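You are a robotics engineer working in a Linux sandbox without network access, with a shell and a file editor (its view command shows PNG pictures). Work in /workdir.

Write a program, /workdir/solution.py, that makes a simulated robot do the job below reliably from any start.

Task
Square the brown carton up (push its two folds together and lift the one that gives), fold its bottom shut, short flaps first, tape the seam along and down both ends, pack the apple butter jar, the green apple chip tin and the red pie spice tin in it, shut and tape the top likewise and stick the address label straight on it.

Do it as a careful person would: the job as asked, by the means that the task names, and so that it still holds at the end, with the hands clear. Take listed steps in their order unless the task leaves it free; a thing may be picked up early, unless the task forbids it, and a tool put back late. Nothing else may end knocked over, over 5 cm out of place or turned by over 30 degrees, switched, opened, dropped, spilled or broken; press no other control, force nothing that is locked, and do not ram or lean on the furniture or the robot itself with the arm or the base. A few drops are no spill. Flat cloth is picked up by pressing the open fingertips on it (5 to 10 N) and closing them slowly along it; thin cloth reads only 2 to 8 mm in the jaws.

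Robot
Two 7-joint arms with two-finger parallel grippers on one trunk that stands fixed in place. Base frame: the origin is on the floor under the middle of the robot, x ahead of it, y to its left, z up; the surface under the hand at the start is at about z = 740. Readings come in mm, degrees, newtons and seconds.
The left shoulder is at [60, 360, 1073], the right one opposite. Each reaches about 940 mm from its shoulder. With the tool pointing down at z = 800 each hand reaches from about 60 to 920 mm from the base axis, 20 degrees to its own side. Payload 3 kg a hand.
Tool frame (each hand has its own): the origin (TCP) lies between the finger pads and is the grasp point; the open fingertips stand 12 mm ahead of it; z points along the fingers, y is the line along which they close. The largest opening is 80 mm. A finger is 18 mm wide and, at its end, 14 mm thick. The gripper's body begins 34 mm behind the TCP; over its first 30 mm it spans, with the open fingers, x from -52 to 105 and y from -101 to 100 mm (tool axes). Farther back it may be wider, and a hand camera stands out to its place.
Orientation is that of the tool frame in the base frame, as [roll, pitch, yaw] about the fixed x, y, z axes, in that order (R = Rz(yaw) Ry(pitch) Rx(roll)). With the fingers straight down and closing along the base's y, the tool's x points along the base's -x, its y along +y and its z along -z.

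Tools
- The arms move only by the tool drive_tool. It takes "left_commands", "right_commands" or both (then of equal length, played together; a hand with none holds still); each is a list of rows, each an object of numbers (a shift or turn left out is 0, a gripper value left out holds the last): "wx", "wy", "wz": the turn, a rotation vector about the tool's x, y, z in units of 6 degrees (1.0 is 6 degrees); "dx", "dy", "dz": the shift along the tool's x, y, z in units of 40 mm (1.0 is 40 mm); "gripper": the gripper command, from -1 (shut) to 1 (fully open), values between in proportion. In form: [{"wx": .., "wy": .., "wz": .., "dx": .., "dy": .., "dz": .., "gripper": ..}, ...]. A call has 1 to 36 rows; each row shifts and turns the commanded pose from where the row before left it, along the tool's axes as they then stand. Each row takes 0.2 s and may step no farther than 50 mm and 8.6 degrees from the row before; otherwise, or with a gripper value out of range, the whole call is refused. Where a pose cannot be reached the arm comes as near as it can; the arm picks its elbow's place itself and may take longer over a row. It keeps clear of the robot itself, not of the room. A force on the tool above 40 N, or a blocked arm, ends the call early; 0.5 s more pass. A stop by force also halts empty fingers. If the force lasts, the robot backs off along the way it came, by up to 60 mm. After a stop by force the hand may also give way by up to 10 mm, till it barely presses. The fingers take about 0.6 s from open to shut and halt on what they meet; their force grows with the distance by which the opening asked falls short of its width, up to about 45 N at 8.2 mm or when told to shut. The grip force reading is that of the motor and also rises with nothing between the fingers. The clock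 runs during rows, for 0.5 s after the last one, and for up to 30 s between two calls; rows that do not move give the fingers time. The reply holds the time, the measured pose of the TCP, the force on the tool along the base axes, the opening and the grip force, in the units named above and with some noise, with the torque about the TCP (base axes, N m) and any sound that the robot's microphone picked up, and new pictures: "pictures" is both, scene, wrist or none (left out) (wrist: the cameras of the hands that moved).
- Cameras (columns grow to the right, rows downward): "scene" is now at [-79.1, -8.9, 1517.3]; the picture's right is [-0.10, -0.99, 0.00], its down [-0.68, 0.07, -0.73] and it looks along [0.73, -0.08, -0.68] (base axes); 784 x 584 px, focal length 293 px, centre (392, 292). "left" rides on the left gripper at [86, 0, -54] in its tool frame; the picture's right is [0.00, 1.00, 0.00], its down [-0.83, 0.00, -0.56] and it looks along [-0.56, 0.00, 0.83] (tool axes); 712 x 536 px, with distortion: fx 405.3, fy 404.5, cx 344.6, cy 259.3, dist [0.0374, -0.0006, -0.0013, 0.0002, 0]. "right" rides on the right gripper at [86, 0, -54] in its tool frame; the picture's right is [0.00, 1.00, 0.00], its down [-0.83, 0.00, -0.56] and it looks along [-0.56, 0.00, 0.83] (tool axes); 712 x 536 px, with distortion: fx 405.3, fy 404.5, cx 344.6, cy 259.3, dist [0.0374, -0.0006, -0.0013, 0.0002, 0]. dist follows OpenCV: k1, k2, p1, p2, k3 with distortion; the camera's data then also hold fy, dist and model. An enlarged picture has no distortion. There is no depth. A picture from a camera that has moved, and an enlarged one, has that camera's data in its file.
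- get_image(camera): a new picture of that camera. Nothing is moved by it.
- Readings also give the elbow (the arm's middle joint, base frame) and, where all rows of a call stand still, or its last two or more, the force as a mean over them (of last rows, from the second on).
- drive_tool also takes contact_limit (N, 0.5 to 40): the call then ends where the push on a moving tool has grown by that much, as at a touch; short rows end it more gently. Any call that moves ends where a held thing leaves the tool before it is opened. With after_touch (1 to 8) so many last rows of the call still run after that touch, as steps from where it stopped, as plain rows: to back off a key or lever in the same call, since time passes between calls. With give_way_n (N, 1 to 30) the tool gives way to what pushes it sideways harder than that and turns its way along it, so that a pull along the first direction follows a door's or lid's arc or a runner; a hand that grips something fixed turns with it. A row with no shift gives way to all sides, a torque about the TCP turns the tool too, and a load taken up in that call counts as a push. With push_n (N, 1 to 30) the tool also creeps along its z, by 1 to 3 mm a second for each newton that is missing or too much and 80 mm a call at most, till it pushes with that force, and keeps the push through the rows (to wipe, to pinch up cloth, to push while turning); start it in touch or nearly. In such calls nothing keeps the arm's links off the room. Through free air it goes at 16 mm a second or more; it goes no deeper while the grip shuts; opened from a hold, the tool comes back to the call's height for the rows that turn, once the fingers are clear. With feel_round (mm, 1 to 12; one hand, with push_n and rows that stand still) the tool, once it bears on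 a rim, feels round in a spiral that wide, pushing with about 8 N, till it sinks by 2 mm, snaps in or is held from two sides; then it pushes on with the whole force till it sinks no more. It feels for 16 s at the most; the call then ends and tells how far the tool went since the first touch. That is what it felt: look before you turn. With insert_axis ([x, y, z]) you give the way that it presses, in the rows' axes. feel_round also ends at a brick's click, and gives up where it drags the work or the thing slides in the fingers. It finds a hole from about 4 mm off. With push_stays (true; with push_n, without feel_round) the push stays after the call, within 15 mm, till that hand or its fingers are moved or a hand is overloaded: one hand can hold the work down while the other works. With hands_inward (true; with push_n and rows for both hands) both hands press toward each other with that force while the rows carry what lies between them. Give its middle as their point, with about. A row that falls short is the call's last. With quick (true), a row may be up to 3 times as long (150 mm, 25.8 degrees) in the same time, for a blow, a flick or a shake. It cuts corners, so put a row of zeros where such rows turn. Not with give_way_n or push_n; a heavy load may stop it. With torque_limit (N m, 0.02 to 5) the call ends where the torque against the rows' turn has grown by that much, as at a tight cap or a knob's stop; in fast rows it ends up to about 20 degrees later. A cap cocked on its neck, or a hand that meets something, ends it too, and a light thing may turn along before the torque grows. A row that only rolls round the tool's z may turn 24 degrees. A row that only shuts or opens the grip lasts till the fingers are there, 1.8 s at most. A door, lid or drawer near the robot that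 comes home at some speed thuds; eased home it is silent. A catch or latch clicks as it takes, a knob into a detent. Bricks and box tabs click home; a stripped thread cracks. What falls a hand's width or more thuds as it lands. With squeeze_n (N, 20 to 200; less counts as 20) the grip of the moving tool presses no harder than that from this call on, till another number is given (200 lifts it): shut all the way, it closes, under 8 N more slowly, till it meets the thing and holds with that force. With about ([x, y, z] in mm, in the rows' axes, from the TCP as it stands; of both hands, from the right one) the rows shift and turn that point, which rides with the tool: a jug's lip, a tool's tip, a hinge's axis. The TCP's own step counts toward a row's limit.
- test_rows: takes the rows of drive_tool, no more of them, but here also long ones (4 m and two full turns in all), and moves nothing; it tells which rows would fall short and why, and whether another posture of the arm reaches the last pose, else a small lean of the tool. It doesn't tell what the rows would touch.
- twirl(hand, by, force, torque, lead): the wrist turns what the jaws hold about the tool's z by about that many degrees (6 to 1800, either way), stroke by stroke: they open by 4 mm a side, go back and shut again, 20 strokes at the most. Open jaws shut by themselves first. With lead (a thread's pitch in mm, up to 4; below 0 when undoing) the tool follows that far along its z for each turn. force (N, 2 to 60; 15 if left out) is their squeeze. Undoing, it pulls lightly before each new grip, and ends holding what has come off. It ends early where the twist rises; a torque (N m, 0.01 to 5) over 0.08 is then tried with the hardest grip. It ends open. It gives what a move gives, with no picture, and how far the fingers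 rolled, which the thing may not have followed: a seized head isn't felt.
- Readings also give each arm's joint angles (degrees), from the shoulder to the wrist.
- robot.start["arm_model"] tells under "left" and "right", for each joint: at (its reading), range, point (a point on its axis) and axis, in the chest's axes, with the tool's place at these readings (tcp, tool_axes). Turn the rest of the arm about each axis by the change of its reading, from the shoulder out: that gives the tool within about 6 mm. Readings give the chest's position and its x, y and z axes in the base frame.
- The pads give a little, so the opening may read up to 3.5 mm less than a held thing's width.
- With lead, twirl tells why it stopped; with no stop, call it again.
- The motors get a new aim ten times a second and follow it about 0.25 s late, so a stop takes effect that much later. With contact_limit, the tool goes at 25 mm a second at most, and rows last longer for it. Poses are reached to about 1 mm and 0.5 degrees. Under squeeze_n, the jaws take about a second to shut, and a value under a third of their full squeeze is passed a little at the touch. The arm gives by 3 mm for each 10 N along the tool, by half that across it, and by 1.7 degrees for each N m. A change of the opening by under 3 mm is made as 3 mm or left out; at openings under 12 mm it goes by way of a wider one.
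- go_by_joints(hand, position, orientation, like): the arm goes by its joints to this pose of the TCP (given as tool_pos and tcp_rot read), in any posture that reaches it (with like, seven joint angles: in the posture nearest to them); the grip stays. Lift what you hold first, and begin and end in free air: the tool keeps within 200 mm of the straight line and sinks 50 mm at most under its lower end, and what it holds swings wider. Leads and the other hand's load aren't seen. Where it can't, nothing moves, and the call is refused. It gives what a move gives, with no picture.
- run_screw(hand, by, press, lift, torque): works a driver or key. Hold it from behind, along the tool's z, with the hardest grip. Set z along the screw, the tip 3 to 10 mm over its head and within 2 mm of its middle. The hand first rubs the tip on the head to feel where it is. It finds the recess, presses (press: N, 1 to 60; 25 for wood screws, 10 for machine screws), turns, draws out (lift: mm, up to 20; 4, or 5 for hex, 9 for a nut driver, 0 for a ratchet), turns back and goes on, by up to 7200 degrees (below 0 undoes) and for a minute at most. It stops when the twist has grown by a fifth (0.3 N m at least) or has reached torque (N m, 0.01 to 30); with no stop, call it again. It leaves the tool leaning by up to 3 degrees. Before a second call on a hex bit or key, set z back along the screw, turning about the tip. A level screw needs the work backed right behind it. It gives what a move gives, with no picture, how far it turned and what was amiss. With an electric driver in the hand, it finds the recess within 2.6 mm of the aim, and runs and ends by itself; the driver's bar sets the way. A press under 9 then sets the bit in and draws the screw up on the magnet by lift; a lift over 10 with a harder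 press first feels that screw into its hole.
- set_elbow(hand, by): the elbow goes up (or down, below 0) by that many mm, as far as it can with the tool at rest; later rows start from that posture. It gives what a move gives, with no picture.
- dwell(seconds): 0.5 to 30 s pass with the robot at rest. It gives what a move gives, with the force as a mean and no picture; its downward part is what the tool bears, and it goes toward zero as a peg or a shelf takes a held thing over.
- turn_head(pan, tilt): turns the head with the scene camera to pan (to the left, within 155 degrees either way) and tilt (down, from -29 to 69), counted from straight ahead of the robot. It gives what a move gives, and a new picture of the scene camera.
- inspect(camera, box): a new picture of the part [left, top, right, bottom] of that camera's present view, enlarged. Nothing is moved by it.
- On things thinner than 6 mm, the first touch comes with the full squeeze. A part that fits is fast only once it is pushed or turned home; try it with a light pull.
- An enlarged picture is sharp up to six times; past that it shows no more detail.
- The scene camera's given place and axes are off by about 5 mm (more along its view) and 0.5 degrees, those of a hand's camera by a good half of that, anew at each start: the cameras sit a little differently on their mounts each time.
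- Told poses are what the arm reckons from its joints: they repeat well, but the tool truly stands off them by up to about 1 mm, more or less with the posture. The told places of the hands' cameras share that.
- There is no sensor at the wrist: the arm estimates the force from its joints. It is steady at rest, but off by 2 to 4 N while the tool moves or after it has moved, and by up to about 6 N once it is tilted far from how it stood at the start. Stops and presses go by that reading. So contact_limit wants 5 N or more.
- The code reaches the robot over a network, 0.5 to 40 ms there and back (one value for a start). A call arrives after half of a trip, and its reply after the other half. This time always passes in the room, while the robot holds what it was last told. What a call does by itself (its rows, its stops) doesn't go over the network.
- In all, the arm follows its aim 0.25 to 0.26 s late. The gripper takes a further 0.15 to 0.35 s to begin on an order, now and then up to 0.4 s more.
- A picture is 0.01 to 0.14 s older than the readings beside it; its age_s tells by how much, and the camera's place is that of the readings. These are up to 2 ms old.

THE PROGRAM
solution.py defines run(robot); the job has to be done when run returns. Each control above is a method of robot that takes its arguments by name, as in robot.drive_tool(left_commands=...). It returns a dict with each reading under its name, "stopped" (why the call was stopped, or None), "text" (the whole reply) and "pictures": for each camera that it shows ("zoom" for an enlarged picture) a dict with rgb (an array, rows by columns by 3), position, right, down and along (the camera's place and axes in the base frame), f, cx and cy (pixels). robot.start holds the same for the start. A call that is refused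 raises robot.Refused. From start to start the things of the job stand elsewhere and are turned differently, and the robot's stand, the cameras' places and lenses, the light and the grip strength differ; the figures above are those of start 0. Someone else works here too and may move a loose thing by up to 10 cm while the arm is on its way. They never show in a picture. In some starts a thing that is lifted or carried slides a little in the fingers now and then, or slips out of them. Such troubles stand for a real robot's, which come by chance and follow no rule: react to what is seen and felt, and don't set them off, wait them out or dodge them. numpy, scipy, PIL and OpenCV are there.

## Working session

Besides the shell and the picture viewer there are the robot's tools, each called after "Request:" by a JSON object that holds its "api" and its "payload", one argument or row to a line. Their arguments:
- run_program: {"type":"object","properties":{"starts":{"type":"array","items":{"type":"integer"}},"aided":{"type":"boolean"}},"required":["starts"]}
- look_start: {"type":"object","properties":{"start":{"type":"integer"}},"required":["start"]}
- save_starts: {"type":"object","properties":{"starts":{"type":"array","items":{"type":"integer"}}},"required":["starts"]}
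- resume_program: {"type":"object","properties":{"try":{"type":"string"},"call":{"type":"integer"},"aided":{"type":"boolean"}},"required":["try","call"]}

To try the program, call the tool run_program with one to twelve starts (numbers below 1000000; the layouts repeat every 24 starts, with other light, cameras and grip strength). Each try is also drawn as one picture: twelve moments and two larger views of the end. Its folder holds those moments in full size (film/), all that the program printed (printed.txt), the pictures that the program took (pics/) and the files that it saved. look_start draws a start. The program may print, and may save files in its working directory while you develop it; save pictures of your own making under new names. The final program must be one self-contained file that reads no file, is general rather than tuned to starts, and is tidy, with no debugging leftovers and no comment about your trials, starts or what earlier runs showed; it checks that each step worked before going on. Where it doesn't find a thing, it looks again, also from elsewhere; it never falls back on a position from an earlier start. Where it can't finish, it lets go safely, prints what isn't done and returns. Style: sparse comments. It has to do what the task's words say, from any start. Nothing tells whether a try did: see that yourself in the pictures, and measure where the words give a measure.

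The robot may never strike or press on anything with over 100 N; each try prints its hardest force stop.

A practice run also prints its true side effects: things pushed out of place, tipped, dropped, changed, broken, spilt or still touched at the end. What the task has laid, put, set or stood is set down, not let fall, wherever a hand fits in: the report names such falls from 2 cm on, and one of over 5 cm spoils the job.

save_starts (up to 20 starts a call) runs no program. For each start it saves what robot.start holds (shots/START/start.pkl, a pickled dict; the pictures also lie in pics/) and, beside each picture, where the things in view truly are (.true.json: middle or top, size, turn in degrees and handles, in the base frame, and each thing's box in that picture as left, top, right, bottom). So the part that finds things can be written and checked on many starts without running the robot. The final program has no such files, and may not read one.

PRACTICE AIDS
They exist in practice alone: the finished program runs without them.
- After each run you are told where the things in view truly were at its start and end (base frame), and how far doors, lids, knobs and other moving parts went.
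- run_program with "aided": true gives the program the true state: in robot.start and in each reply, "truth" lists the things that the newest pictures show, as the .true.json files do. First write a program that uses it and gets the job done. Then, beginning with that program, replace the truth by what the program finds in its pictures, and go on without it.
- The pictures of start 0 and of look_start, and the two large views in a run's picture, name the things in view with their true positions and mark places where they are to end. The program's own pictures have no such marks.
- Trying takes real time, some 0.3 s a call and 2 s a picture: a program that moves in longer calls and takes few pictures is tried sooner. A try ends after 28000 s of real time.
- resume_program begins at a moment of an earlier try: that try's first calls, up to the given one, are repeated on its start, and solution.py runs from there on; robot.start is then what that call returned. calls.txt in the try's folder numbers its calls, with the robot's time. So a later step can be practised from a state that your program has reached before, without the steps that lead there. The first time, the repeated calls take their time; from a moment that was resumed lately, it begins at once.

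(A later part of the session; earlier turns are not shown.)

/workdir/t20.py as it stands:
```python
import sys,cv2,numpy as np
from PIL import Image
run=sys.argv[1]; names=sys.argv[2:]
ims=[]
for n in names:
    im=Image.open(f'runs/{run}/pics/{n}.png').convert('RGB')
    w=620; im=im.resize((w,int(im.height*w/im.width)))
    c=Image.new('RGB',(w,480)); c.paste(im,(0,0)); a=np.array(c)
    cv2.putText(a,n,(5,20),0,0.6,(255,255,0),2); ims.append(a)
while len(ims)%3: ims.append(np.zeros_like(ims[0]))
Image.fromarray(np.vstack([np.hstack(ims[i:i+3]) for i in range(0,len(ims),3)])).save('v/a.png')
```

View /workdir/runs/099_start186/film.png

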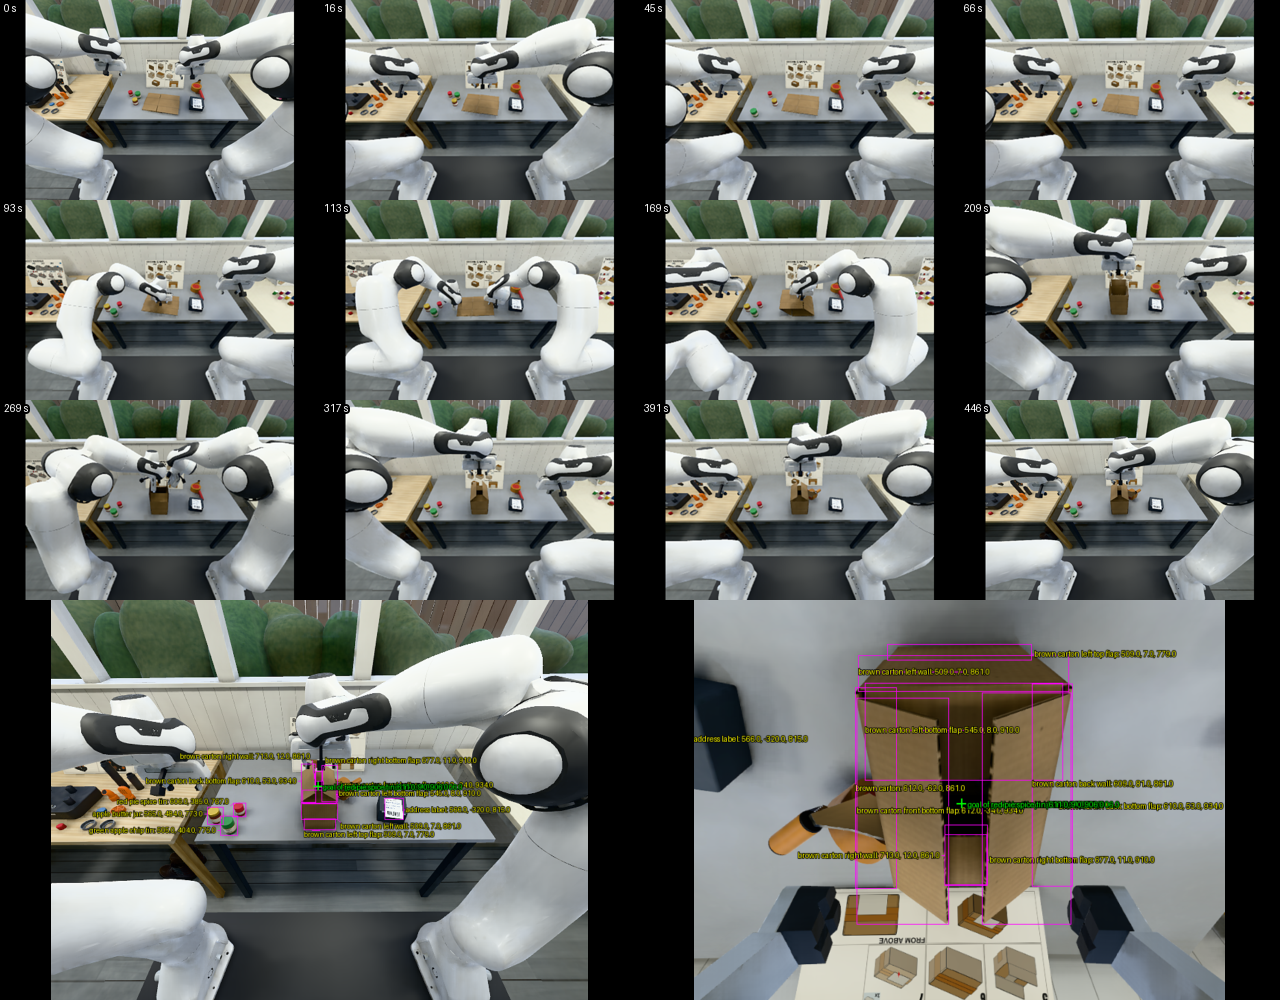

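```bash
cd /workdir && python3 t20.py runs/099_start186 260_zoom 261_zoom 265_right 267_right && sed -n 225,240p runs/099_start186/log.txt | cut -c1-250
```

```text
Traceback (most recent call last):
  File "/workdir/t20.py", line 6, in <module>
    im=Image.open(f'runs/{run}/pics/{n}.png').convert('RGB')
       ~~~~~~~~~~^^^^^^^^^^^^^^^^^^^^^^^^^^^^
FileNotFoundError: [Errno 2] No such file or directory: 'runs/runs/099_start186/pics/260_zoom.png'
```

View /workdir/v/a.png

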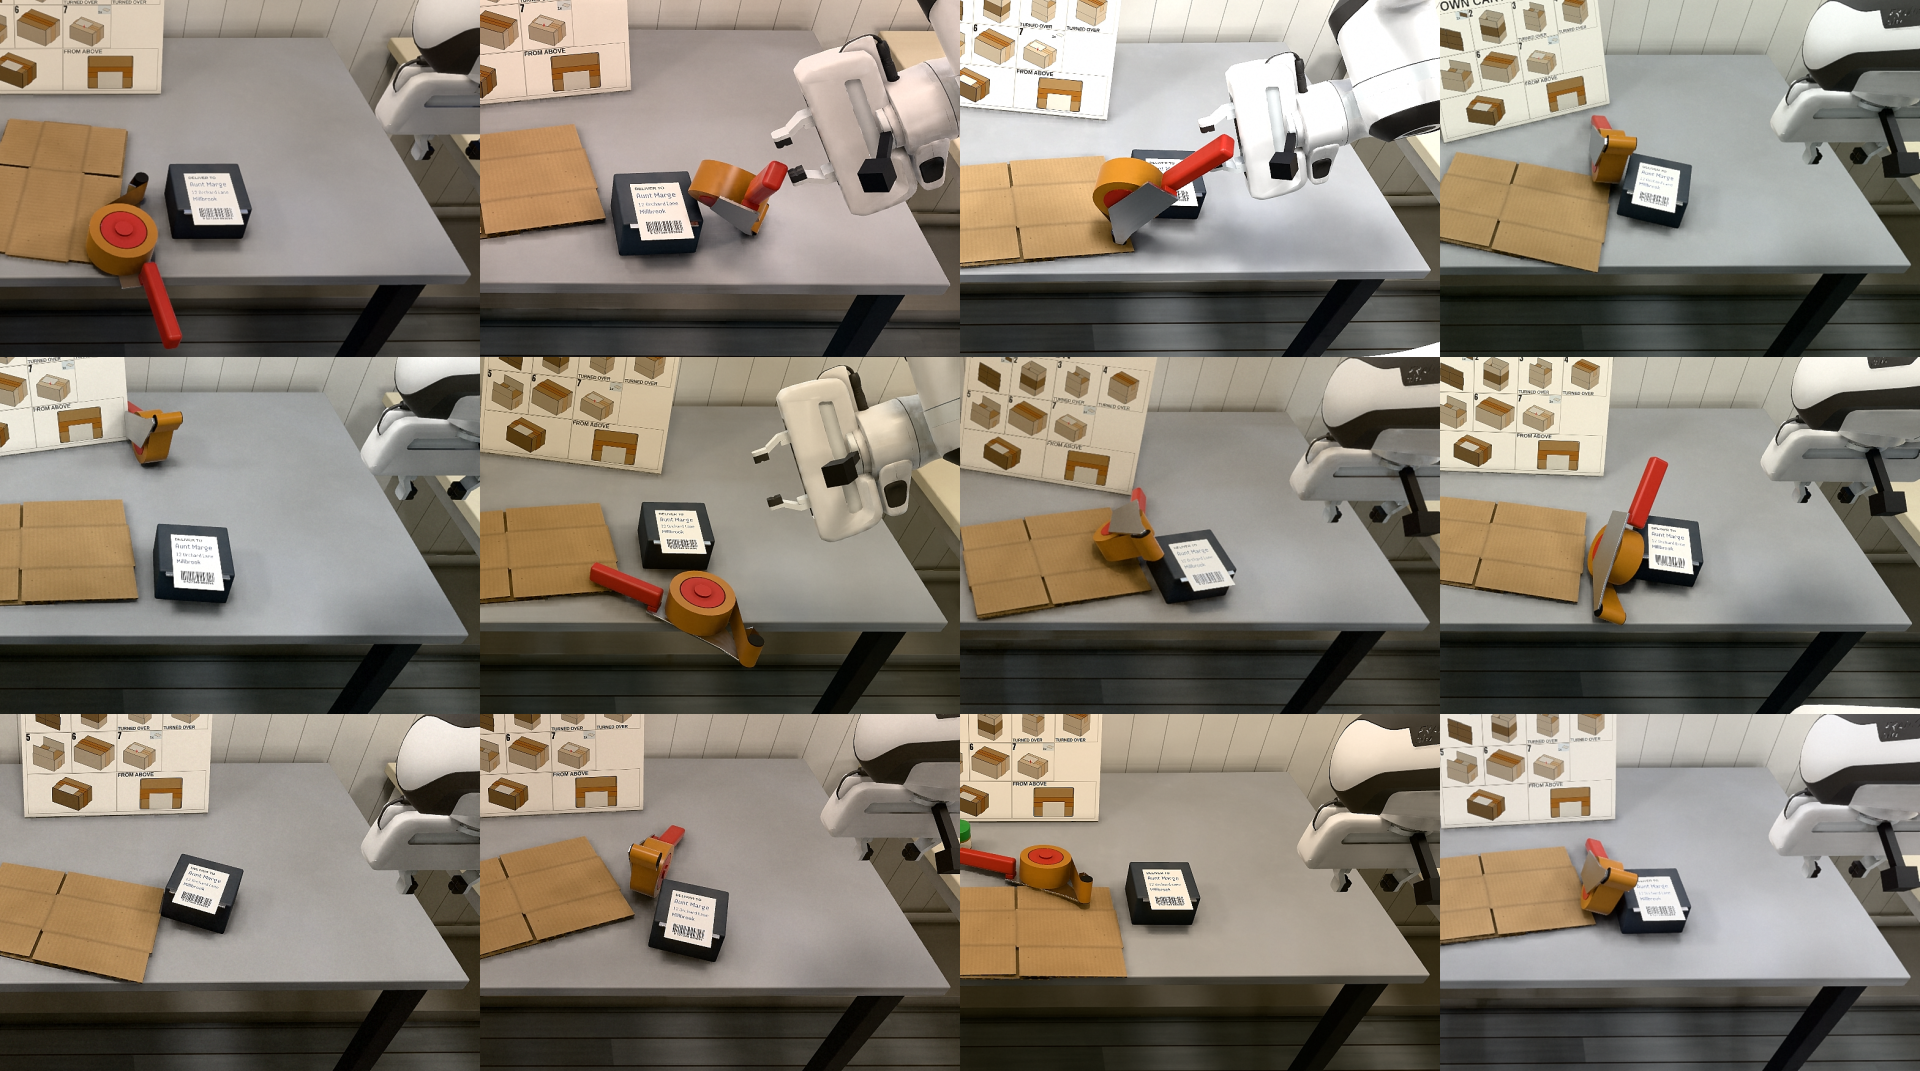

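```bash
cd /workdir && python3 t20.py 099_start186 260_zoom 261_zoom 265_right 267_right && sed -n 225,240p runs/099_start186/log.txt | cut -c1-250
```

```text
155 [338.1] drive tape_seam:1640>take_gun:1456 |r p772.7,-415.1,882.8 F-1.6,0.8,-3.3 T-0.19,0.05,-0.12 o22.0 g34 q8,37,-14,99,15,32,-14 
156 [338.1] get_i tape_seam:1642>hold_flaps:2059 back B=42.9 front B=38.1 right B=86.1 right wall=89.8 [612.0, -62.0, 861.0] 1.0 90
157 [342.4] drive hold_flaps:2059>hold_flaps:1504 |l p536.6,7.5,985.6 F0.1,-0.6,1.3 o70.0 g0 q17,14,21,115,-7,52,42 
158 [344.4] drive hold_flaps:2059>hold_flaps:1506 |l p537.5,7.6,938.4 F-0.7,1.3,10.4 o69.6 g0 q17,18,20,117,-9,46,44 
159 [346.1] drive hold_flaps:2059>hold_flaps:1507 |l p537.2,6.1,926.3 F-3.0,-1.0,17.7 o68.5 g0 q18,19,20,117,-9,45,44 
160 [352.5] drive tape_seam:1643>run_tape:1565 |r p665.0,-185.3,1160.1 F0.6,-1.1,-4.8 T0.09,-0.09,-0.16 o22.0 g34 q8,14,-11,104,79,88,61 
161 [354.3] drive tape_seam:1643>run_tape:1567 |r p714.9,-89.2,1150.6 F-0.8,-0.4,0.7 T-0.06,-0.16,-0.33 o0.0 g25 q15,24,-9,92,84,81,64 STOP stopped in row 5 (right hand): the held thing left the tool; the commanded pose is now the measured one heard:
162 [358.6] drive tape_seam:1645>leave_seam:1602 |l p448.7,449.4,1055.6 F-1.3,-1.2,0.3 T0.11,-0.01,-0.08 o70.0 g0 q-5,-26,-8,147,-4,58,-10 
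!! Trying again: stopped in row 5 (right hand): the held thing left the tool; the commanded pose is now the measured one
163 [360.3] drive run_stages:2047>let_go:716 |r p715.9,-148.1,1165.0 F-2.8,-0.2,0.7 o0.0 g24 q11,23,-11,92,81,87,64 
164 [361.2] drive let_go:719>home:700 |l p449.9,448.9,1049.8 F-1.5,1.4,1.9 o70.0 g0 q-5,-25,-7,147,-4,57,-10 
165 [364.0] go_by home:704>swing:680 |r p449.9,-450.3,1050.0 F0.2,0.1,0.1 o0.0 g25 q-12,-24,-1,147,-0,57,-12 
166 [364.0] inspe _logged_box:2028>locate_box:848 back B=51.5 [612.0, -62.0, 861.0] 1.0 90
      margin locate_standing>locate_box card 0.85 0.7
167 [367.6] drive locate_box:856>look_over:754 |l p526.9,5.8,1146.0 F-0.7,0.0,0.8 o80.0 g0 q14,5,24,102,-2,74,40 
168 [367.6] get_i locate_box:856>look_over:755 back B=51.5 front B=51.4 front T=1.0 left B=87.0 left wall=89.8 right B=87.0 right wall=89.8 [612.0, -62.0, 861.0] 1.0 90
```

View /workdir/v/a.png

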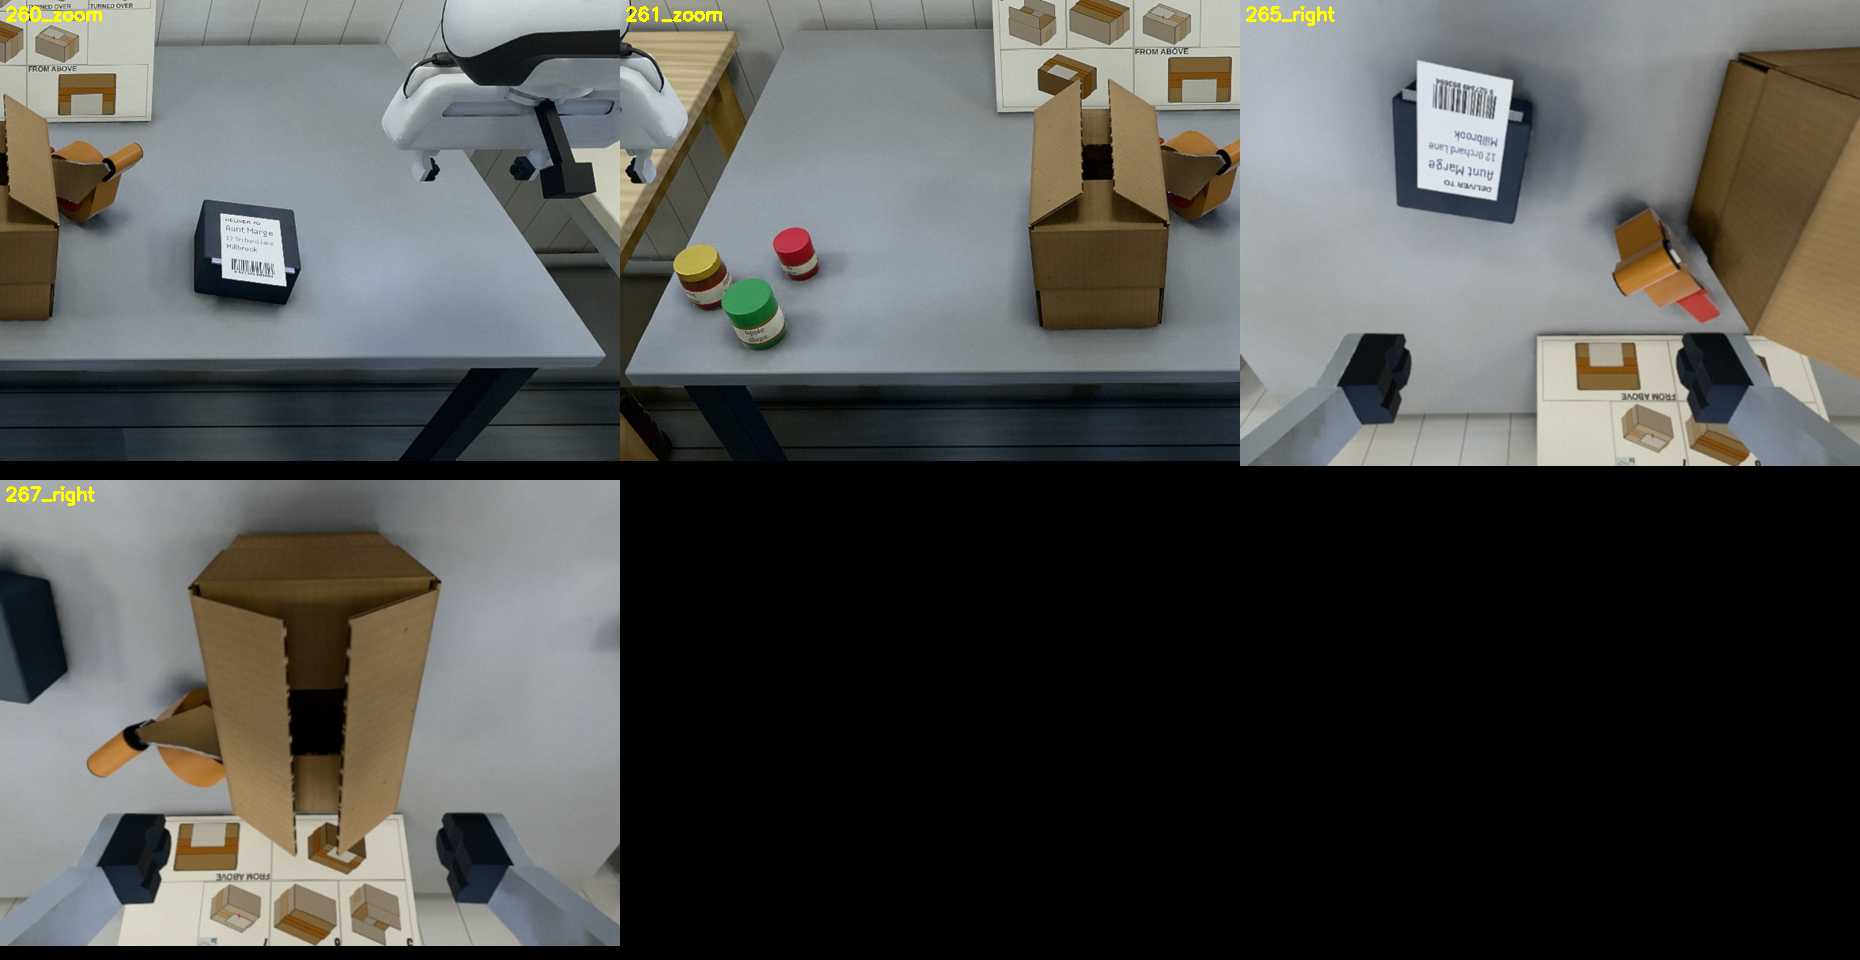

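```bash
cd /workdir && cat src/a_math.py; sed -n 1,150p src/c_eyes.py
```

```text
"""Squares up a flat carton, tapes its bottom, packs it, tapes its top and labels it.

Lengths are in mm, angles in degrees, forces in N, all in the robot's base frame.
"""
import contextlib
import itertools
import math
import re
from collections import Counter, namedtuple
from functools import partial

import cv2
import numpy as np
from scipy.spatial.transform import Rotation

X, Y, Z = np.eye(3)
HANDS = ('left', 'right')
TABLE = 740.0


class Trouble(Exception):
    """A step that did not work."""


class OutOfReach(Trouble):
    """A move that the arm could not make."""


# ---------------------------------------------------------------- geometry

def V(*values):
    return np.array(values, float)


def sin(degrees):
    return math.sin(math.radians(degrees))


def cos(degrees):
    return math.cos(math.radians(degrees))


def wrap(degrees, period=360):
    return (degrees + period / 2) % period - period / 2


def unit(v):
    return v / np.linalg.norm(v, axis=-1, keepdims=True)


def heading(azimuth):
    return V(cos(azimuth), sin(azimuth), 0)


def azimuth_of(v):
    return math.degrees(math.atan2(v[1], v[0]))


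def level(p, z=TABLE):
    return V(p[0], p[1], z)


def apart(p, q):
    return math.hypot(p[0] - q[0], p[1] - q[1])


def rot(axis, degrees):
    return Rotation.from_rotvec(unit(axis) * math.radians(degrees)).as_matrix()


def pose(p=(0, 0, 0), R=np.eye(3)):
    T = np.eye(4)
    T[:3, :3], T[:3, 3] = R, p
    return T


def inverse(T):
    return pose(-T[:3, :3].T @ T[:3, 3], T[:3, :3].T)


def carry(T, points):
    return np.asarray(points, float) @ T[:3, :3].T + T[:3, 3]


def shifted(T, d):
    return pose(T[:3, 3] + d, T[:3, :3])


def turned(T, point, axis, degrees):
    R = rot(axis, degrees)
    return pose(point + R @ (T[:3, 3] - point), R @ T[:3, :3])


def aim(z, x):
    """Tool axes with the fingers along z and the camera's side as near to x as can be."""
    z = unit(z)
    x = unit(x - (x @ z) * z)
    return np.column_stack([x, np.cross(z, x), z])


def down(azimuth):
    return aim(-Z, heading(azimuth))


def gap(A, B):
    turn = Rotation.from_matrix(A[:3, :3].T @ B[:3, :3]).magnitude()
    return np.linalg.norm(A[:3, 3] - B[:3, 3]), math.degrees(turn)


def between(A, B, t):
    w = Rotation.from_matrix(A[:3, :3].T @ B[:3, :3]).as_rotvec()
    return pose(A[:3, 3] + t * (B[:3, 3] - A[:3, 3]), A[:3, :3] @ Rotation.from_rotvec(w * t).as_matrix())


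def standing(place, z=TABLE):
    """The frame of a thing at place = (x, y, azimuth)."""
    return pose(level(place, z), rot(Z, place[2]))


def block(xs, ys, zs):
    return np.array([(x, y, z) for x in xs for y in ys for z in zs], float)


def drum(centre, radius, zs):
    return np.array([level(centre, z) + radius * heading(a) for z in zs for a in range(0, 360, 12)])


# ---------------------------------------------------------------- pictures

class Lens:
    """What is learnt about a camera: the table's colour in it and the error of its told place."""

    def __init__(self, mm, degrees):
        self.grey = V(150, 150, 150)
        self.error = np.zeros(6)
        self.doubt = V(mm, mm, mm, degrees, degrees, degrees)


class View:
    def __init__(self, picture, lens):
        self.lens, self.f, self.centre = lens, picture['f'], V(picture['cx'], picture['cy'])
        rgb = np.ascontiguousarray(picture['rgb'], np.uint8)
        if picture.get('dist') is not None:
            def matrix(fy):
                return np.array([[self.f, 0, picture['cx']], [0, fy, picture['cy']], [0, 0, 1]], float)
            rgb = cv2.undistort(rgb, matrix(picture['fy']), V(*picture['dist']), None, matrix(self.f))
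        self.rgb = cv2.GaussianBlur(rgb.astype(np.float32), (0, 0), 0.7)
        self.size = V(rgb.shape[1], rgb.shape[0])
        axes = np.column_stack([picture['right'], picture['down'], picture['along']])
        self.told = pose(picture['position'], Rotation.from_matrix(axes).as_matrix())

    def frame(self):
        error = self.lens.error
        return self.told @ pose(error[:3], Rotation.from_rotvec(error[3:], degrees=True).as_matrix())

    def project(self, points):
        p = carry(inverse(self.frame()), points)
        return self.centre + self.f * p[..., :2] / np.maximum(p[..., 2:], 1)

    def shows(self, uv, border=0):
        return ((uv >= border) & (uv <= self.size - 1 - border)).all(-1)

    def pixels_per_mm(self, point):
        return self.f / np.linalg.norm(point - self.told[:3, 3])

    def tone(self, colour):
        """How much each pixel is of that colour, from 0 to 1."""
        r, g, b = np.moveaxis(self.rgb / self.lens.grey.astype(np.float32), -1, 0)
        total = r + g + b + 0.4

        def ramp(value, low, high):
            return np.clip((value - low) / (high - low), 0, 1)

        warm = (r - b) / total
        if colour == 'warm':
            return ramp(warm, 0.06, 0.14)
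        if colour == 'card':
            return ramp(warm, 0.04, 0.15) * ramp((g - b) / total, 0.01, 0.05)
        # A lid's sheen adds white, which lowers its colour's share of the total but hardly its amount.
        if colour == 'gold':
            yellow = np.minimum(r, g) - b
            return np.maximum(ramp(yellow / total, 0.13, 0.21), ramp(yellow, 0.32, 0.44)) * ramp(g / (r + 0.01), 0.66, 0.74)
        if colour == 'green':
            return ramp((g - np.maximum(r, b)) / np.minimum(total, 2), 0.03, 0.15)
        if colour == 'red':
            return np.maximum(ramp((r - 1.6 * np.maximum(g, b)) / total, 0.03, 0.2), ramp(r - g - abs(g - b), 0.25, 0.5))
        if colour == 'white':
            return ramp(np.minimum(r, np.minimum(g, b)), 0.3, 1.8)
        if colour == 'paper':
            return ramp(warm, 0.02, 0.04) * ramp(warm, 0.13, 0.11) * ramp(g, 0.85, 1.0)
        if colour == 'dark':
            return ramp(g, 0.6, 0.5) * ramp(warm, 0.015, -0.015)
        return ramp(abs(warm), 0.06, 0.04) * ramp(g, 0.72, 0.8)

    def learn_grey(self, points):
        """Takes the commonest colour at these points for the table's."""
        uv = self.project(points)
        colours = sample(self.rgb, uv[self.shows(uv, 4)][None])[0] + 1
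        casts = colours / colours.sum(1, keepdims=True)
        plain = np.linalg.norm(casts - 1 / 3, axis=1) < 0.07
        near = np.linalg.norm(casts - np.median(casts[plain], axis=0), axis=1) < 0.015
        self.lens.grey = np.median(colours[near], axis=0)


def sample(image, uv):
    uv = uv.astype(np.float32)
    return cv2.remap(image, uv[..., 0], uv[..., 1], cv2.INTER_LINEAR, borderValue=0)


class Plan:
    """A level grid of points, for seeing a picture from straight above."""

    def __init__(self, xs, ys, z, cell=2):
        self.xs, self.ys, self.cell = np.arange(*xs, cell), np.arange(*ys, cell), cell
        self.points = block(self.xs, self.ys, (z,)).reshape(len(self.xs), len(self.ys), 3)

    def tone(self, view, colour):
        return sample(view.tone(colour), view.project(self.points))

    def blobs(self, mask, least, opening=6, closing=0):
        """The points of each patch of at least that area, largest first."""
        mask = mask.astype(np.uint8)
        for operation, mm in ((cv2.MORPH_CLOSE, closing), (cv2.MORPH_OPEN, opening)):
            mask = cv2.morphologyEx(mask, operation, np.ones((int(mm / self.cell) | 1,) * 2, np.uint8))
        _, labels, stats, _ = cv2.connectedComponentsWithStats(mask, connectivity=4)
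        areas = stats[1:, cv2.CC_STAT_AREA] * self.cell ** 2
        return [self.points[labels == i + 1][:, :2] for i in np.argsort(-areas) if areas[i] >= least]


def rectangle(points):
    """Middle, azimuth of the long side, length and width of the least rectangle round the points."""
    middle, (a, b), azimuth = cv2.minAreaRect(points.astype(np.float32))
    return V(*middle), azimuth + (90 if b > a else 0), max(a, b), min(a, b)


def silhouette(view, solids):
    cover = np.zeros(view.rgb.shape[:2], np.uint8)
    for solid in solids:
        hull = cv2.convexHull(np.clip(view.project(solid), -2e3, 4e3).astype(np.float32))
        cv2.fillConvexPoly(cover, np.round(hull * 16).astype(np.int32), 1, shift=4)
    return cover


class Outline:
    """Points on the outline of convex solids, each matched to the picture's nearest falling edge."""

    def __init__(self, view, tone, solids, reach):
        self.view, corners = view, np.vstack(solids)
        self.scale = view.pixels_per_mm(corners.mean(0))
        uv = view.project(corners)
        spacing = max(3, np.ptp(uv, axis=0).sum() / 150)
        rows, first = [], 0
        for solid in solids:
            hull = first + cv2.convexHull(uv[first:first + len(solid)].astype(np.float32), returnPoints=False)[:, 0]
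            for i, j in zip(hull, np.roll(hull, -1)):
                n = min(200, int(np.linalg.norm(uv[j] - uv[i]) / spacing + 0.7))
                rows += [(i, j, (k + 0.5) / n) for k in range(n)]
            first += len(solid)
        rows = np.array(rows).reshape(-1, 3)
        self.i, self.j, self.t = rows[:, 0].astype(int), rows[:, 1].astype(int), rows[:, 2:]
        self.normal = unit(uv[self.j] - uv[self.i])[:, ::-1] * V(1, -1)
        here = self.points(corners)
        beyond = here[:, None] + V(2, 2 + 4 * self.scale)[:, None] * self.normal[:, None]
        keep = view.shows(here, 8) & ~sample(silhouette(view, solids), beyond).any(1)
        self.count = max(keep.sum(), 1)
        offsets = np.arange(-reach * self.scale - 2, reach * self.scale + 2.1, 0.5)
        profile = sample(tone, here[:, None] + offsets[:, None] * self.normal[:, None])
        fall, offsets = np.maximum(profile[:, :-6] - profile[:, 6:], 0), offsets[3:-3]
        peak = (fall * (1 - 0.4 * abs(offsets) / offsets[-1])).argmax(1)
        strength = fall[np.arange(len(fall)), peak]
        weight = np.maximum(fall - strength[:, None] / 2, 0) * (abs(offsets - offsets[peak, None]) < 3.1) + 1e-9
        self.edge = here + ((weight @ offsets) / weight.sum(1))[:, None] * self.normal
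        self.keep = keep & (strength > 0.25 * np.ptp(np.percentile(profile, (5, 95))) + 0.04) & view.shows(self.edge, 6)

    def points(self, corners):
```

```bash
cd /workdir && cat lib.py go.sh x.sh mk.sh mkstate.py; cat dev/stages.py; ls dev | tr '\n' ' '
```

```text
import glob, json, os, sys, time, pickle
for f in sorted(glob.glob('/workdir/src/[a-y]_*.py')): exec(compile(open(f).read(), f, 'exec'))
import tools
np.set_printoptions(precision=1, suppress=True, linewidth=200)
def draw(view, solids, img=None, col=(0,255,255)):
    img = np.clip(view.rgb,0,255).astype(np.uint8) if img is None else img
    for s in solids:
        h = cv2.convexHull(view.project(s).astype(np.float32))
        cv2.polylines(img, [np.round(h*16).astype(np.int32)], True, col, 1, cv2.LINE_AA, 4)
    return img
def show(view, colour, solids, reach=4, k=2, tone=False):
    t=view.tone(colour); o=Outline(view,t,solids,reach); uv=o.points(np.vstack(solids))
    img=(np.dstack([t]*3)*200 if tone else np.clip(view.rgb,0,255)).astype(np.uint8)
    img=cv2.resize(img,None,fx=k,fy=k,interpolation=cv2.INTER_LINEAR)
    for a,b,keep in zip(uv,o.edge,o.keep):
        if keep:
            cv2.circle(img,tuple(((a+.5)*k).astype(int)),1,(0,255,255),-1); cv2.circle(img,tuple(((b+.5)*k).astype(int)),1,(255,0,0),-1)
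    lo=np.maximum(uv.min(0)-25,0).astype(int)*k; hi=(uv.max(0)+25).astype(int)*k
    return img[lo[1]:hi[1],lo[0]:hi[0]]
def sheet(ims,cols,w,name='v/a.png'):
    ims=[cv2.resize(a,(w,int(a.shape[0]*w/a.shape[1])),interpolation=cv2.INTER_AREA) for a in ims]
    rows=[]
    for i in range(0,len(ims),cols):
        r=ims[i:i+cols]; h=max(a.shape[0] for a in r); row=np.zeros((h,w*cols,3),np.uint8)
        for j,a in enumerate(r): row[:a.shape[0],j*w:(j+1)*w]=a
        rows.append(row)
    tools.save('/workdir/'+name,np.vstack(rows))
def true_things(i):
    T={}
    for f in glob.glob(f'/workdir/shots/{i%24}/pics/*.true.json'):
        for t in json.load(open(f))['things']: T[t['name']]=t
    return T
def true_flat(i):
    T=true_things(i)
    if 'brown carton' in T: c=T['brown carton']; return V(*(V(*c['centre'])+70*heading(c['yaw']))[:2],c['yaw'])
    c=T['brown carton inside']; y=c['yaw']; p=V(*c.get('centre',c.get('top')))+45*heading(y+90)+70*heading(y); return V(p[0],p[1],y)
def pics(d,kind): return [tools.load(f) for f in sorted(glob.glob(f'/workdir/{d}/pics/*_{kind}.png')) if not os.path.basename(f).startswith('000')]
def state(run, stage='look'): return json.load(open(glob.glob(f'/workdir/runs/{run}/state_{stage}.json')[0]))
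def view_of(run, name):
    cam = name.split('_')[1]; cam = 'scene' if cam == 'zoom' else cam
    L = Lens(6, .6); g, e = state(run)['lenses'][cam]; L.grey, L.error = V(*g), V(*e)
    return View(tools.load(f'/workdir/runs/{run}/pics/{name}.png'), L)
import re
def shots(run):
    """[(log line index, picture name)] for every picture the program took, and the log lines"""
    L = open(f'/workdir/runs/{run}/log.txt').read().split('\n')
    idx = [i for i, l in enumerate(L) if re.match(r'\d+ \[[\d.]+\] (get_i|inspe|turn_)', l)]
    names = sorted((os.path.basename(f)[:-4] for f in glob.glob(f'/workdir/runs/{run}/pics/*.png') if not os.path.basename(f).startswith('000')), key=lambda s: int(s.split('_')[0]))
    assert len(idx) == len(names), (len(idx), len(names))
    return list(zip(idx, names)), L
def nums(s): return V(*map(float, re.findall(r'-?\d+\.?\d*', s)))
class FakeJob(Job):
    def __init__(self, box, bottom_up): self.box, self.bottom_up = V(*box), bottom_up
#!/bin/sh
# go.sh [last stage|-] [state json] : dev build
cd /workdir
{ if [ -n "$2" ]; then echo "STATE = _json.loads('''$(cat $2)''')"; else echo "STATE = None"; fi
  echo "BASE = STATE['call'] if STATE else 0"
  echo "def run(robot): run_stages(robot, STATE, '$1')"; } > dev/_tail.py
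./mk.sh dev/log.py dev/_tail.py
[ -n "$2" ] && grep -o '"call": [0-9]*' $2; true
#!/bin/sh
# x.sh dev/file.py state.json : runs exp(job) from that state
cd /workdir; { echo "STATE = _json.loads('''$(cat $2)''')"; echo "BASE = STATE['call']"
cat <<'F'
def run(robot):
    job = Job(Spy(robot)); restore(job, STATE)
    try: exp(job)
    except Exception as t: print('FAILED', repr(t)); log(_tb.format_exc())
F
} > dev/_tail.py; ./mk.sh dev/log.py $1 dev/_tail.py; grep -o '"call": [0-9]*' $2
#!/bin/sh
# mk.sh [extra dev files] : builds solution.py from src/ (plus dev files)
cd /workdir; cat src/[a-z]_*.py "$@" > solution.py
python3 -m py_compile solution.py
from t14 import *
def mkstate(run, call, stage, box, gun, label, goods={}, bottom_up=False, flaps=SHUT, name=None):
    L,vs,table,place=survey(run)
    fit(flat_carton, place, vs[1:], 'card', (28, 14, 6, 3, 2, 2), list(L.values()))
    table=find_table(vs[0]); label=V(*label)
    feeder_side = feeder(label)[0][:, 1].max()
    free_to = table.front + 380 if table.leaflet is None else table.leaflet[:, 0].min()
    x = max(table.front + 90, min(610, free_to - 225)); flat = V(x, max(40, feeder_side + 305), -90)
    y, azimuth = (np.interp(x, (525, 610, 645), values) for values in ((80, 10, -15), (10, 1, -3)))
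    work = V(x, max(y, feeder_side + 130), azimuth)
    d=dict(lenses={k:(l.grey.tolist(),l.error.tolist()) for k,l in L.items()}, table=[float(table.front),float(table.left),None if table.leaflet is None else table.leaflet.tolist()],
      goods=goods, site=[work.tolist(),flat.tolist(),float(max(flat[1]+335,place[1]+250))], call=call, stage=stage, bottom_up=bottom_up, flaps=list(map(float,flaps)), packed={}, box=list(box), gun=list(gun), gun_home=list(gun), label=label.tolist())
    f=f'runs/{run}/state_{name or stage}.json'; json.dump(d,open(f,'w')); print(f)
def _label(job):
    locate_standing(job, SHUT, close=True); job.attempt(take_label); stick_label(job)
STAGES = [('look', lambda j: j.attempt(look_round)), ('room', make_room), ('square', lambda j: j.attempt(square_up, iter((9, 10.5, 8)))),
          ('stand', stand_bottom_up), ('fold1', fold_flaps), ('tape1', tape_seam), ('tip', tip_on_end), ('upright', stand_upright),
          ('spread', spread_long_flaps), ('pack', lambda j: [j.attempt(pack_good, g) for g in GOODS]), ('erect', erect_long_flaps),
          ('fold2', fold_flaps), ('tape2', tape_seam), ('gunback', return_gun), ('label', _label), ('press', press_label)]
_e.py _tail.py base.py dbg.py e1.py e2.py e3.py e4.py e60.py e61.py ed.py log.py mk.sh r.py r_full.py s1.json s1.py s2.py s3.py s4.py s_gun0.json s_sq25.json sol_055.py stages.py survey.py x1.py x2.py x20.py x21.py x22.py x3.py x30.py x31.py x32.py x4.py x5.py x6.py x7.py x8.py x9.py 
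```

```bash
cd /workdir && cat dev/log.py dev/ed.py; cat t22.py t23.py t24.py | head -80; ls runs | grep -i "085\|061_start1$\|070_start0\|073\|074\|075_start26\|098_start185"
```

```text
# ---- dev logging
import json as _json, traceback as _tb
np.set_printoptions(precision=1, suppress=True, linewidth=200)
SEEN = {}
LOG = open('log.txt', 'w')
def log(*a): print(*a, file=LOG, flush=True)
def both(*a): print(*a); log(*a)
class Spy:
    def __init__(self, robot): self.r, self.n, self.start, self.t, self.Refused = robot, 0, robot.start, 0, robot.Refused
    def __getattr__(self, name):
        def f(**kw):
            r = getattr(self.r, name)(**kw); self.n += 1; self.t = r.get('time_s', self.t)
            T = {t['name']: t for t in r.get('truth', [])}
            who = [f'{x.name}:{x.lineno}' for x in _tb.extract_stack()[:-1] if x.name not in ('call', 'move', 'go', 'grip', 'look', 'zoom', 'zoom_at', 'attempt', 'run', '<module>', '_run_code', '_run_module_as_main', 'run_path', '_run_module_code')][-2:]
            s = f'{self.n + BASE} [{self.t:.1f}] {name[:5]} ' + '>'.join(who)
            if name in ('inspect', 'get_image'):
                SEEN.clear(); SEEN.update(T)
                c = T.get('brown carton')
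                s += ' ' + ' '.join(f"{n[13:].replace(' flap','').replace('bottom','B').replace('top','T')}={v['now']}" for n, v in sorted(T.items()) if 'now' in v and abs(v['now']) > .9 and 'back wall' not in n) + (f" {c['centre']} {c['yaw']} {c['tilt']}" if c else '')
            elif name != 'test_rows':
                for h in HANDS:
                    if h + '_commands' in kw or kw.get('hand') == h or name == 'dwell':
                        s += f" |{h[0]} p" + ','.join(f'{v:.1f}' for v in r[h+'_tool_pos']) + ' F' + ','.join(f'{v:.1f}' for v in r[h+'_force']) + (' T' + ','.join(f'{v:.2f}' for v in r[h+'_torque']) if 'tape' in s or 'bear' in s or 'exp' in s else '') + f" o{r[h+'_opening']:.1f} g{r[h+'_grasp_force']:.0f} q" + ','.join(f'{v:.0f}' for v in r[h+'_joint angles'])
                if r['stopped']: s += f" STOP {r['stopped']}"
                s += ' ' + ' '.join(l[:170] for l in r['text'].split('\n') if not l.startswith(('time_s','left_','right_','left joints','right joints','chest','head','stops so far','stopped in','hardest')))
            log(s)
            return r
        return f
def dump(job, name, n):
    d = dict(lenses={k: (l.grey.tolist(), l.error.tolist()) for k, l in job.eyes.lenses.items()},
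             table=[float(job.eyes.table.front), float(job.eyes.table.left), None if job.eyes.table.leaflet is None else job.eyes.table.leaflet.tolist()],
             goods={g.name: list(map(float, p)) for g, p in job.goods.items()}, site=[job.site.work.tolist(), job.site.flat.tolist(), float(job.site.shelf)],
             call=n, stage=name, bottom_up=job.bottom_up, flaps=list(map(float, job.flaps)), packed={g.name: float(a) for g, a in job.packed.items()}, **{k: getattr(job, k).tolist() for k in ('box', 'gun', 'gun_home', 'label') if getattr(job, k) is not None})
    _json.dump(d, open(f'state_{name}.json', 'w'))
def restore(job, d):
    for k, (g, e) in d['lenses'].items(): job.eyes.lenses[k].grey, job.eyes.lenses[k].error = V(*g), V(*e)
    t = d['table']; job.eyes.table = Table(t[0], t[1], None if t[2] is None else np.array(t[2]))
    job.goods = {g: V(*d['goods'][g.name]) for g in GOODS if g.name in d['goods']}
    job.site = Site(V(*d['site'][0]), V(*d['site'][1]), d['site'][2])
    for k in ('box', 'gun', 'gun_home', 'label'): setattr(job, k, V(*d[k]) if k in d else None)
    job.bottom_up = d.get('bottom_up', True); job.flaps = V(*d.get('flaps', OPEN)); job.packed = {g: d['packed'][g.name] for g in GOODS if g.name in d.get('packed', {})}
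    job.eyes.wide = job.eyes.look('scene')
_locate_box = Job.locate_box
def _logged_box(self, name, *a, **k):
    r = _locate_box(self, name, *a, **k); log('      box', name, self.box, r[0]); return r
Job.locate_box = _logged_box
_print = print
def print(*a, **k):
    _print(*a, **k)
    if 'file' not in k: log('!!', *a)
def both(*a): print(*a)
def _wrap(name, show=lambda a, r: r):
    f = globals()[name]
    def g(*a, **k):
        r = f(*a, **k); log('      ' + name, show(a, r)); return r
    globals()[name] = g
_wrap('choose_pinch'); _wrap('look_for'); _wrap('plan_raising', lambda a, r: r and np.array(r)); _wrap('plan_aside', lambda a, r: np.array(r[1:])); _wrap('locate_standing', lambda a, r: a[0].flaps); _wrap('taped'); _wrap('label_on_top'); _wrap('goods_inside', lambda a, r: {g.colour: round(float(v), 1) for g, v in r.items()})
NAMES = 'look room square stand fold1 tape1 tip upright spread jar green red erect fold2 tape2 label press gunback'.split()
def run_stages(robot, state=None, last=None):
    spy = Spy(robot); job = Job(spy); stages = list(zip(NAMES, STEPS))
    if state:
        restore(job, state); stages = stages[NAMES.index(state['stage']) + 1:]
    for name, (_, f, tries) in stages:
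        try: job.attempt(f, tries)
        except Exception as t:
            print(f'FAILED {name} at call {spy.n + BASE}: {t!r}'); log(_tb.format_exc()); return job
        dump(job, name, spy.n + BASE); log(f'== {name} done, call {spy.n + BASE}, t={spy.t:.0f} box {job.box}')
        if name == last: break
    print(f'done to {name}, call {spy.n + BASE}')
    return job
_put = put_gun_down
def put_gun_down(job):
    job.eyes.look('right'); _put(job)
_hold = hold_flaps
def hold_flaps(job):
    job.eyes.look('right'); _hold(job)
_fit = fit
def fit(*a, **k):
    r = _fit(*a, **k)
    if len(a[1]) == 7: log('      fit7', r[0], '%.2f' % r[1])
    return r
def best_fit(shape, starts, view, colour, least, **options):
    fits = [fit(shape, start, [view], colour, **options) for start in starts]
    place, share = max(fits, key=lambda f: f[1], default=(None, 0))
    st = [x.name for x in _tb.extract_stack()[:-1] if x.name not in ('g', '_logged_box', '<lambda>')]
    log(f'      margin {st[-2]}>{st[-1]} {colour} {share:.2f} {least}')
    return place if share >= least else None
_taped = taped
def taped(job, view, stations, least):
    def colours(across):
        points = np.array([[job.on_box(along, b, z) for b in across] for along, z in stations])
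        return np.log(np.median(sample(view.rgb, view.project(points)), axis=1) + 10)
    sides = (colours(range(-55, -36, 2)) + colours(range(37, 56, 2))) / 2
    log(f'      margin taped{len(stations)} x {np.percentile(np.linalg.norm(colours(range(-12, 13, 2)) - sides, axis=1), 10):.2f} {least}')
    return _taped(job, view, stations, least)
_share_of = share_of
def share_of(view, colour, points):
    r = _share_of(view, colour, points)
    if colour == 'white': log(f'      margin white_on_feeder x {r:.2f} 0.25')
    return r
def edit(f, *pairs):
    s=open(f).read()
    for a,b in pairs:
        assert s.count(a)==1, (f,a,s.count(a))
        s=s.replace(a,b)
    open(f,'w').write(s)
def between(f,a,b,new):
    s=open(f).read(); i=s.index(a); j=s.index(b,i) if b else len(s)
    open(f,'w').write(s[:i]+new+s[j:])

def ed(name, a, b): edit(f'/workdir/src/{name}.py', (a, b))
def btw(name, a, b, new): between(f'/workdir/src/{name}.py', a, b, new)
from lib import *
class E: pass
for f in sorted(glob.glob('runs/08[24]_*/state_spread.json')+glob.glob('runs/077_*/state_spread.json')+glob.glob('runs/096_*/state_spread.json')):
    d=json.load(open(f)); job=FakeJob(d['box'],False); job.eyes=E(); t=d['table']; job.eyes.table=Table(t[0],t[1],None)
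    job.goods={g:V(*d['goods'][g.name]) for g in GOODS}
    s=f"{f[5:17]} front {t[0]:.0f} left {t[1]:.0f} box {job.box[0]:.0f},{job.box[1]:.0f}"
    for g in GOODS:
        t0=time.time(); a=packing_clasp(g,job.obstacles()); b=beside_carton(job,g,a); w=carrying_way(job,g,a,b)
        L=sum(gap(p,q)[0] for p,q in zip(w,w[1:]))
        s+=f" | {a.x:.0f},{a.y:.0f}>{b.x:.0f},{b.y:.0f} up{w[0][2,3]-a.z:.0f} L{L:.0f} m{leeway('left',*w):.0f} {time.time()-t0:.1f}s"
        del job.goods[g]
    print(s)
from t17 import *
rows,best=pickle.load(open('v/appr.pkl','rb'))
def one(run):
    try: L=lenses(run)
    except Exception: return []
    out=[]
    fs=[f for f in sorted(glob.glob(f'runs/{run}/pics/*_left.json'),key=lambda f:int(os.path.basename(f).split('_')[0])) if abs(json.load(open(f)).get('position',[0,0,0])[2]-1090)<14 and int(os.path.basename(f).split('_')[0])>200]
    if len(fs)<3: return []
    f=fs[-1][:-5]+'.png'; v=View(tools.load(f),L['left']); p=v.told[:3,3]; a=azimuth_of(v.told[:3,2]); box=V(*(p+100*heading(a))[:2],a)
    for good in GOODS:
        plan = Plan((box[0] - 100, box[0] + 100), (box[1] - 70, box[1] + 70), TABLE + good.height)
        b=plan.blobs(plan.tone(v, good.colour) > 0.5, 1, 14); out.append([4*len(x) for x in b[:2]]+[0,0])
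    f1=fs[0][:-5]+'.png'; v1=View(tools.load(f1),L['left']); e=[]
    for good in GOODS:
        plan = Plan((box[0] - 100, box[0] + 100), (box[1] - 70, box[1] + 70), TABLE + good.height)
        b=plan.blobs(plan.tone(v1, good.colour) > 0.5, 1, 14); e.append(4*len(b[0]) if b else 0)
    return [(run,f,[o[0] for o in out],[o[1] for o in out],e)]
if __name__=='__main__':
    with Pool(2) as p: res=sum(p.map(one,list(best.values())),[])
    for c,n in ((2,'first'),(3,'second'),(4,'jar only')): print(n,len(res),'\n',np.percentile([r[c] for r in res],(0,2,10,50,90,100),axis=0).T)
    ims=[]
    for k in range(3):
        for r in sorted(res,key=lambda r:r[2][k])[:6]:
            im=tools.load(r[1])['rgb'][100:500,200:500].copy(); cv2.putText(im,f'{r[0][4:]} {r[2][k]}',(2,22),0,.8,(0,0,255),2); ims.append(im)
    sheet(ims,9,190)
from t17 import *
out=[]
for run in sorted(os.listdir('runs')):
    if int(run[:3])<70 or not os.path.exists(f'runs/{run}/state_label.json') or not os.path.exists(f'runs/{run}/state_look.json'): continue
    try: S,L=shots(run)
    except AssertionError: continue
    lab=V(*state(run,'label')['label']); pts=carry(standing(lab, LABEL_Z), block(range(-20, 41, 5), range(-25, 26, 5), (0,)))
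    s=[share_of(view_of(run,n),'white',pts) for i,n in S if 'white_on_feeder' in L[i]]
    if len(s)>=2: out.append((s[-2],s[-1],s[-1]/s[-2]))
np.set_printoptions(precision=2); print(len(out)); print(np.percentile(out,(0,5,50,95,100),axis=0).T)
061_start1
070_start0
073_start0
074_start0
075_start26
085_start29
085_start31
085_start35
085_start37
085_start38
085_start40
085_start41
085_start42
085_start45
085_start54
085_start56
085_start71
098_start185
```

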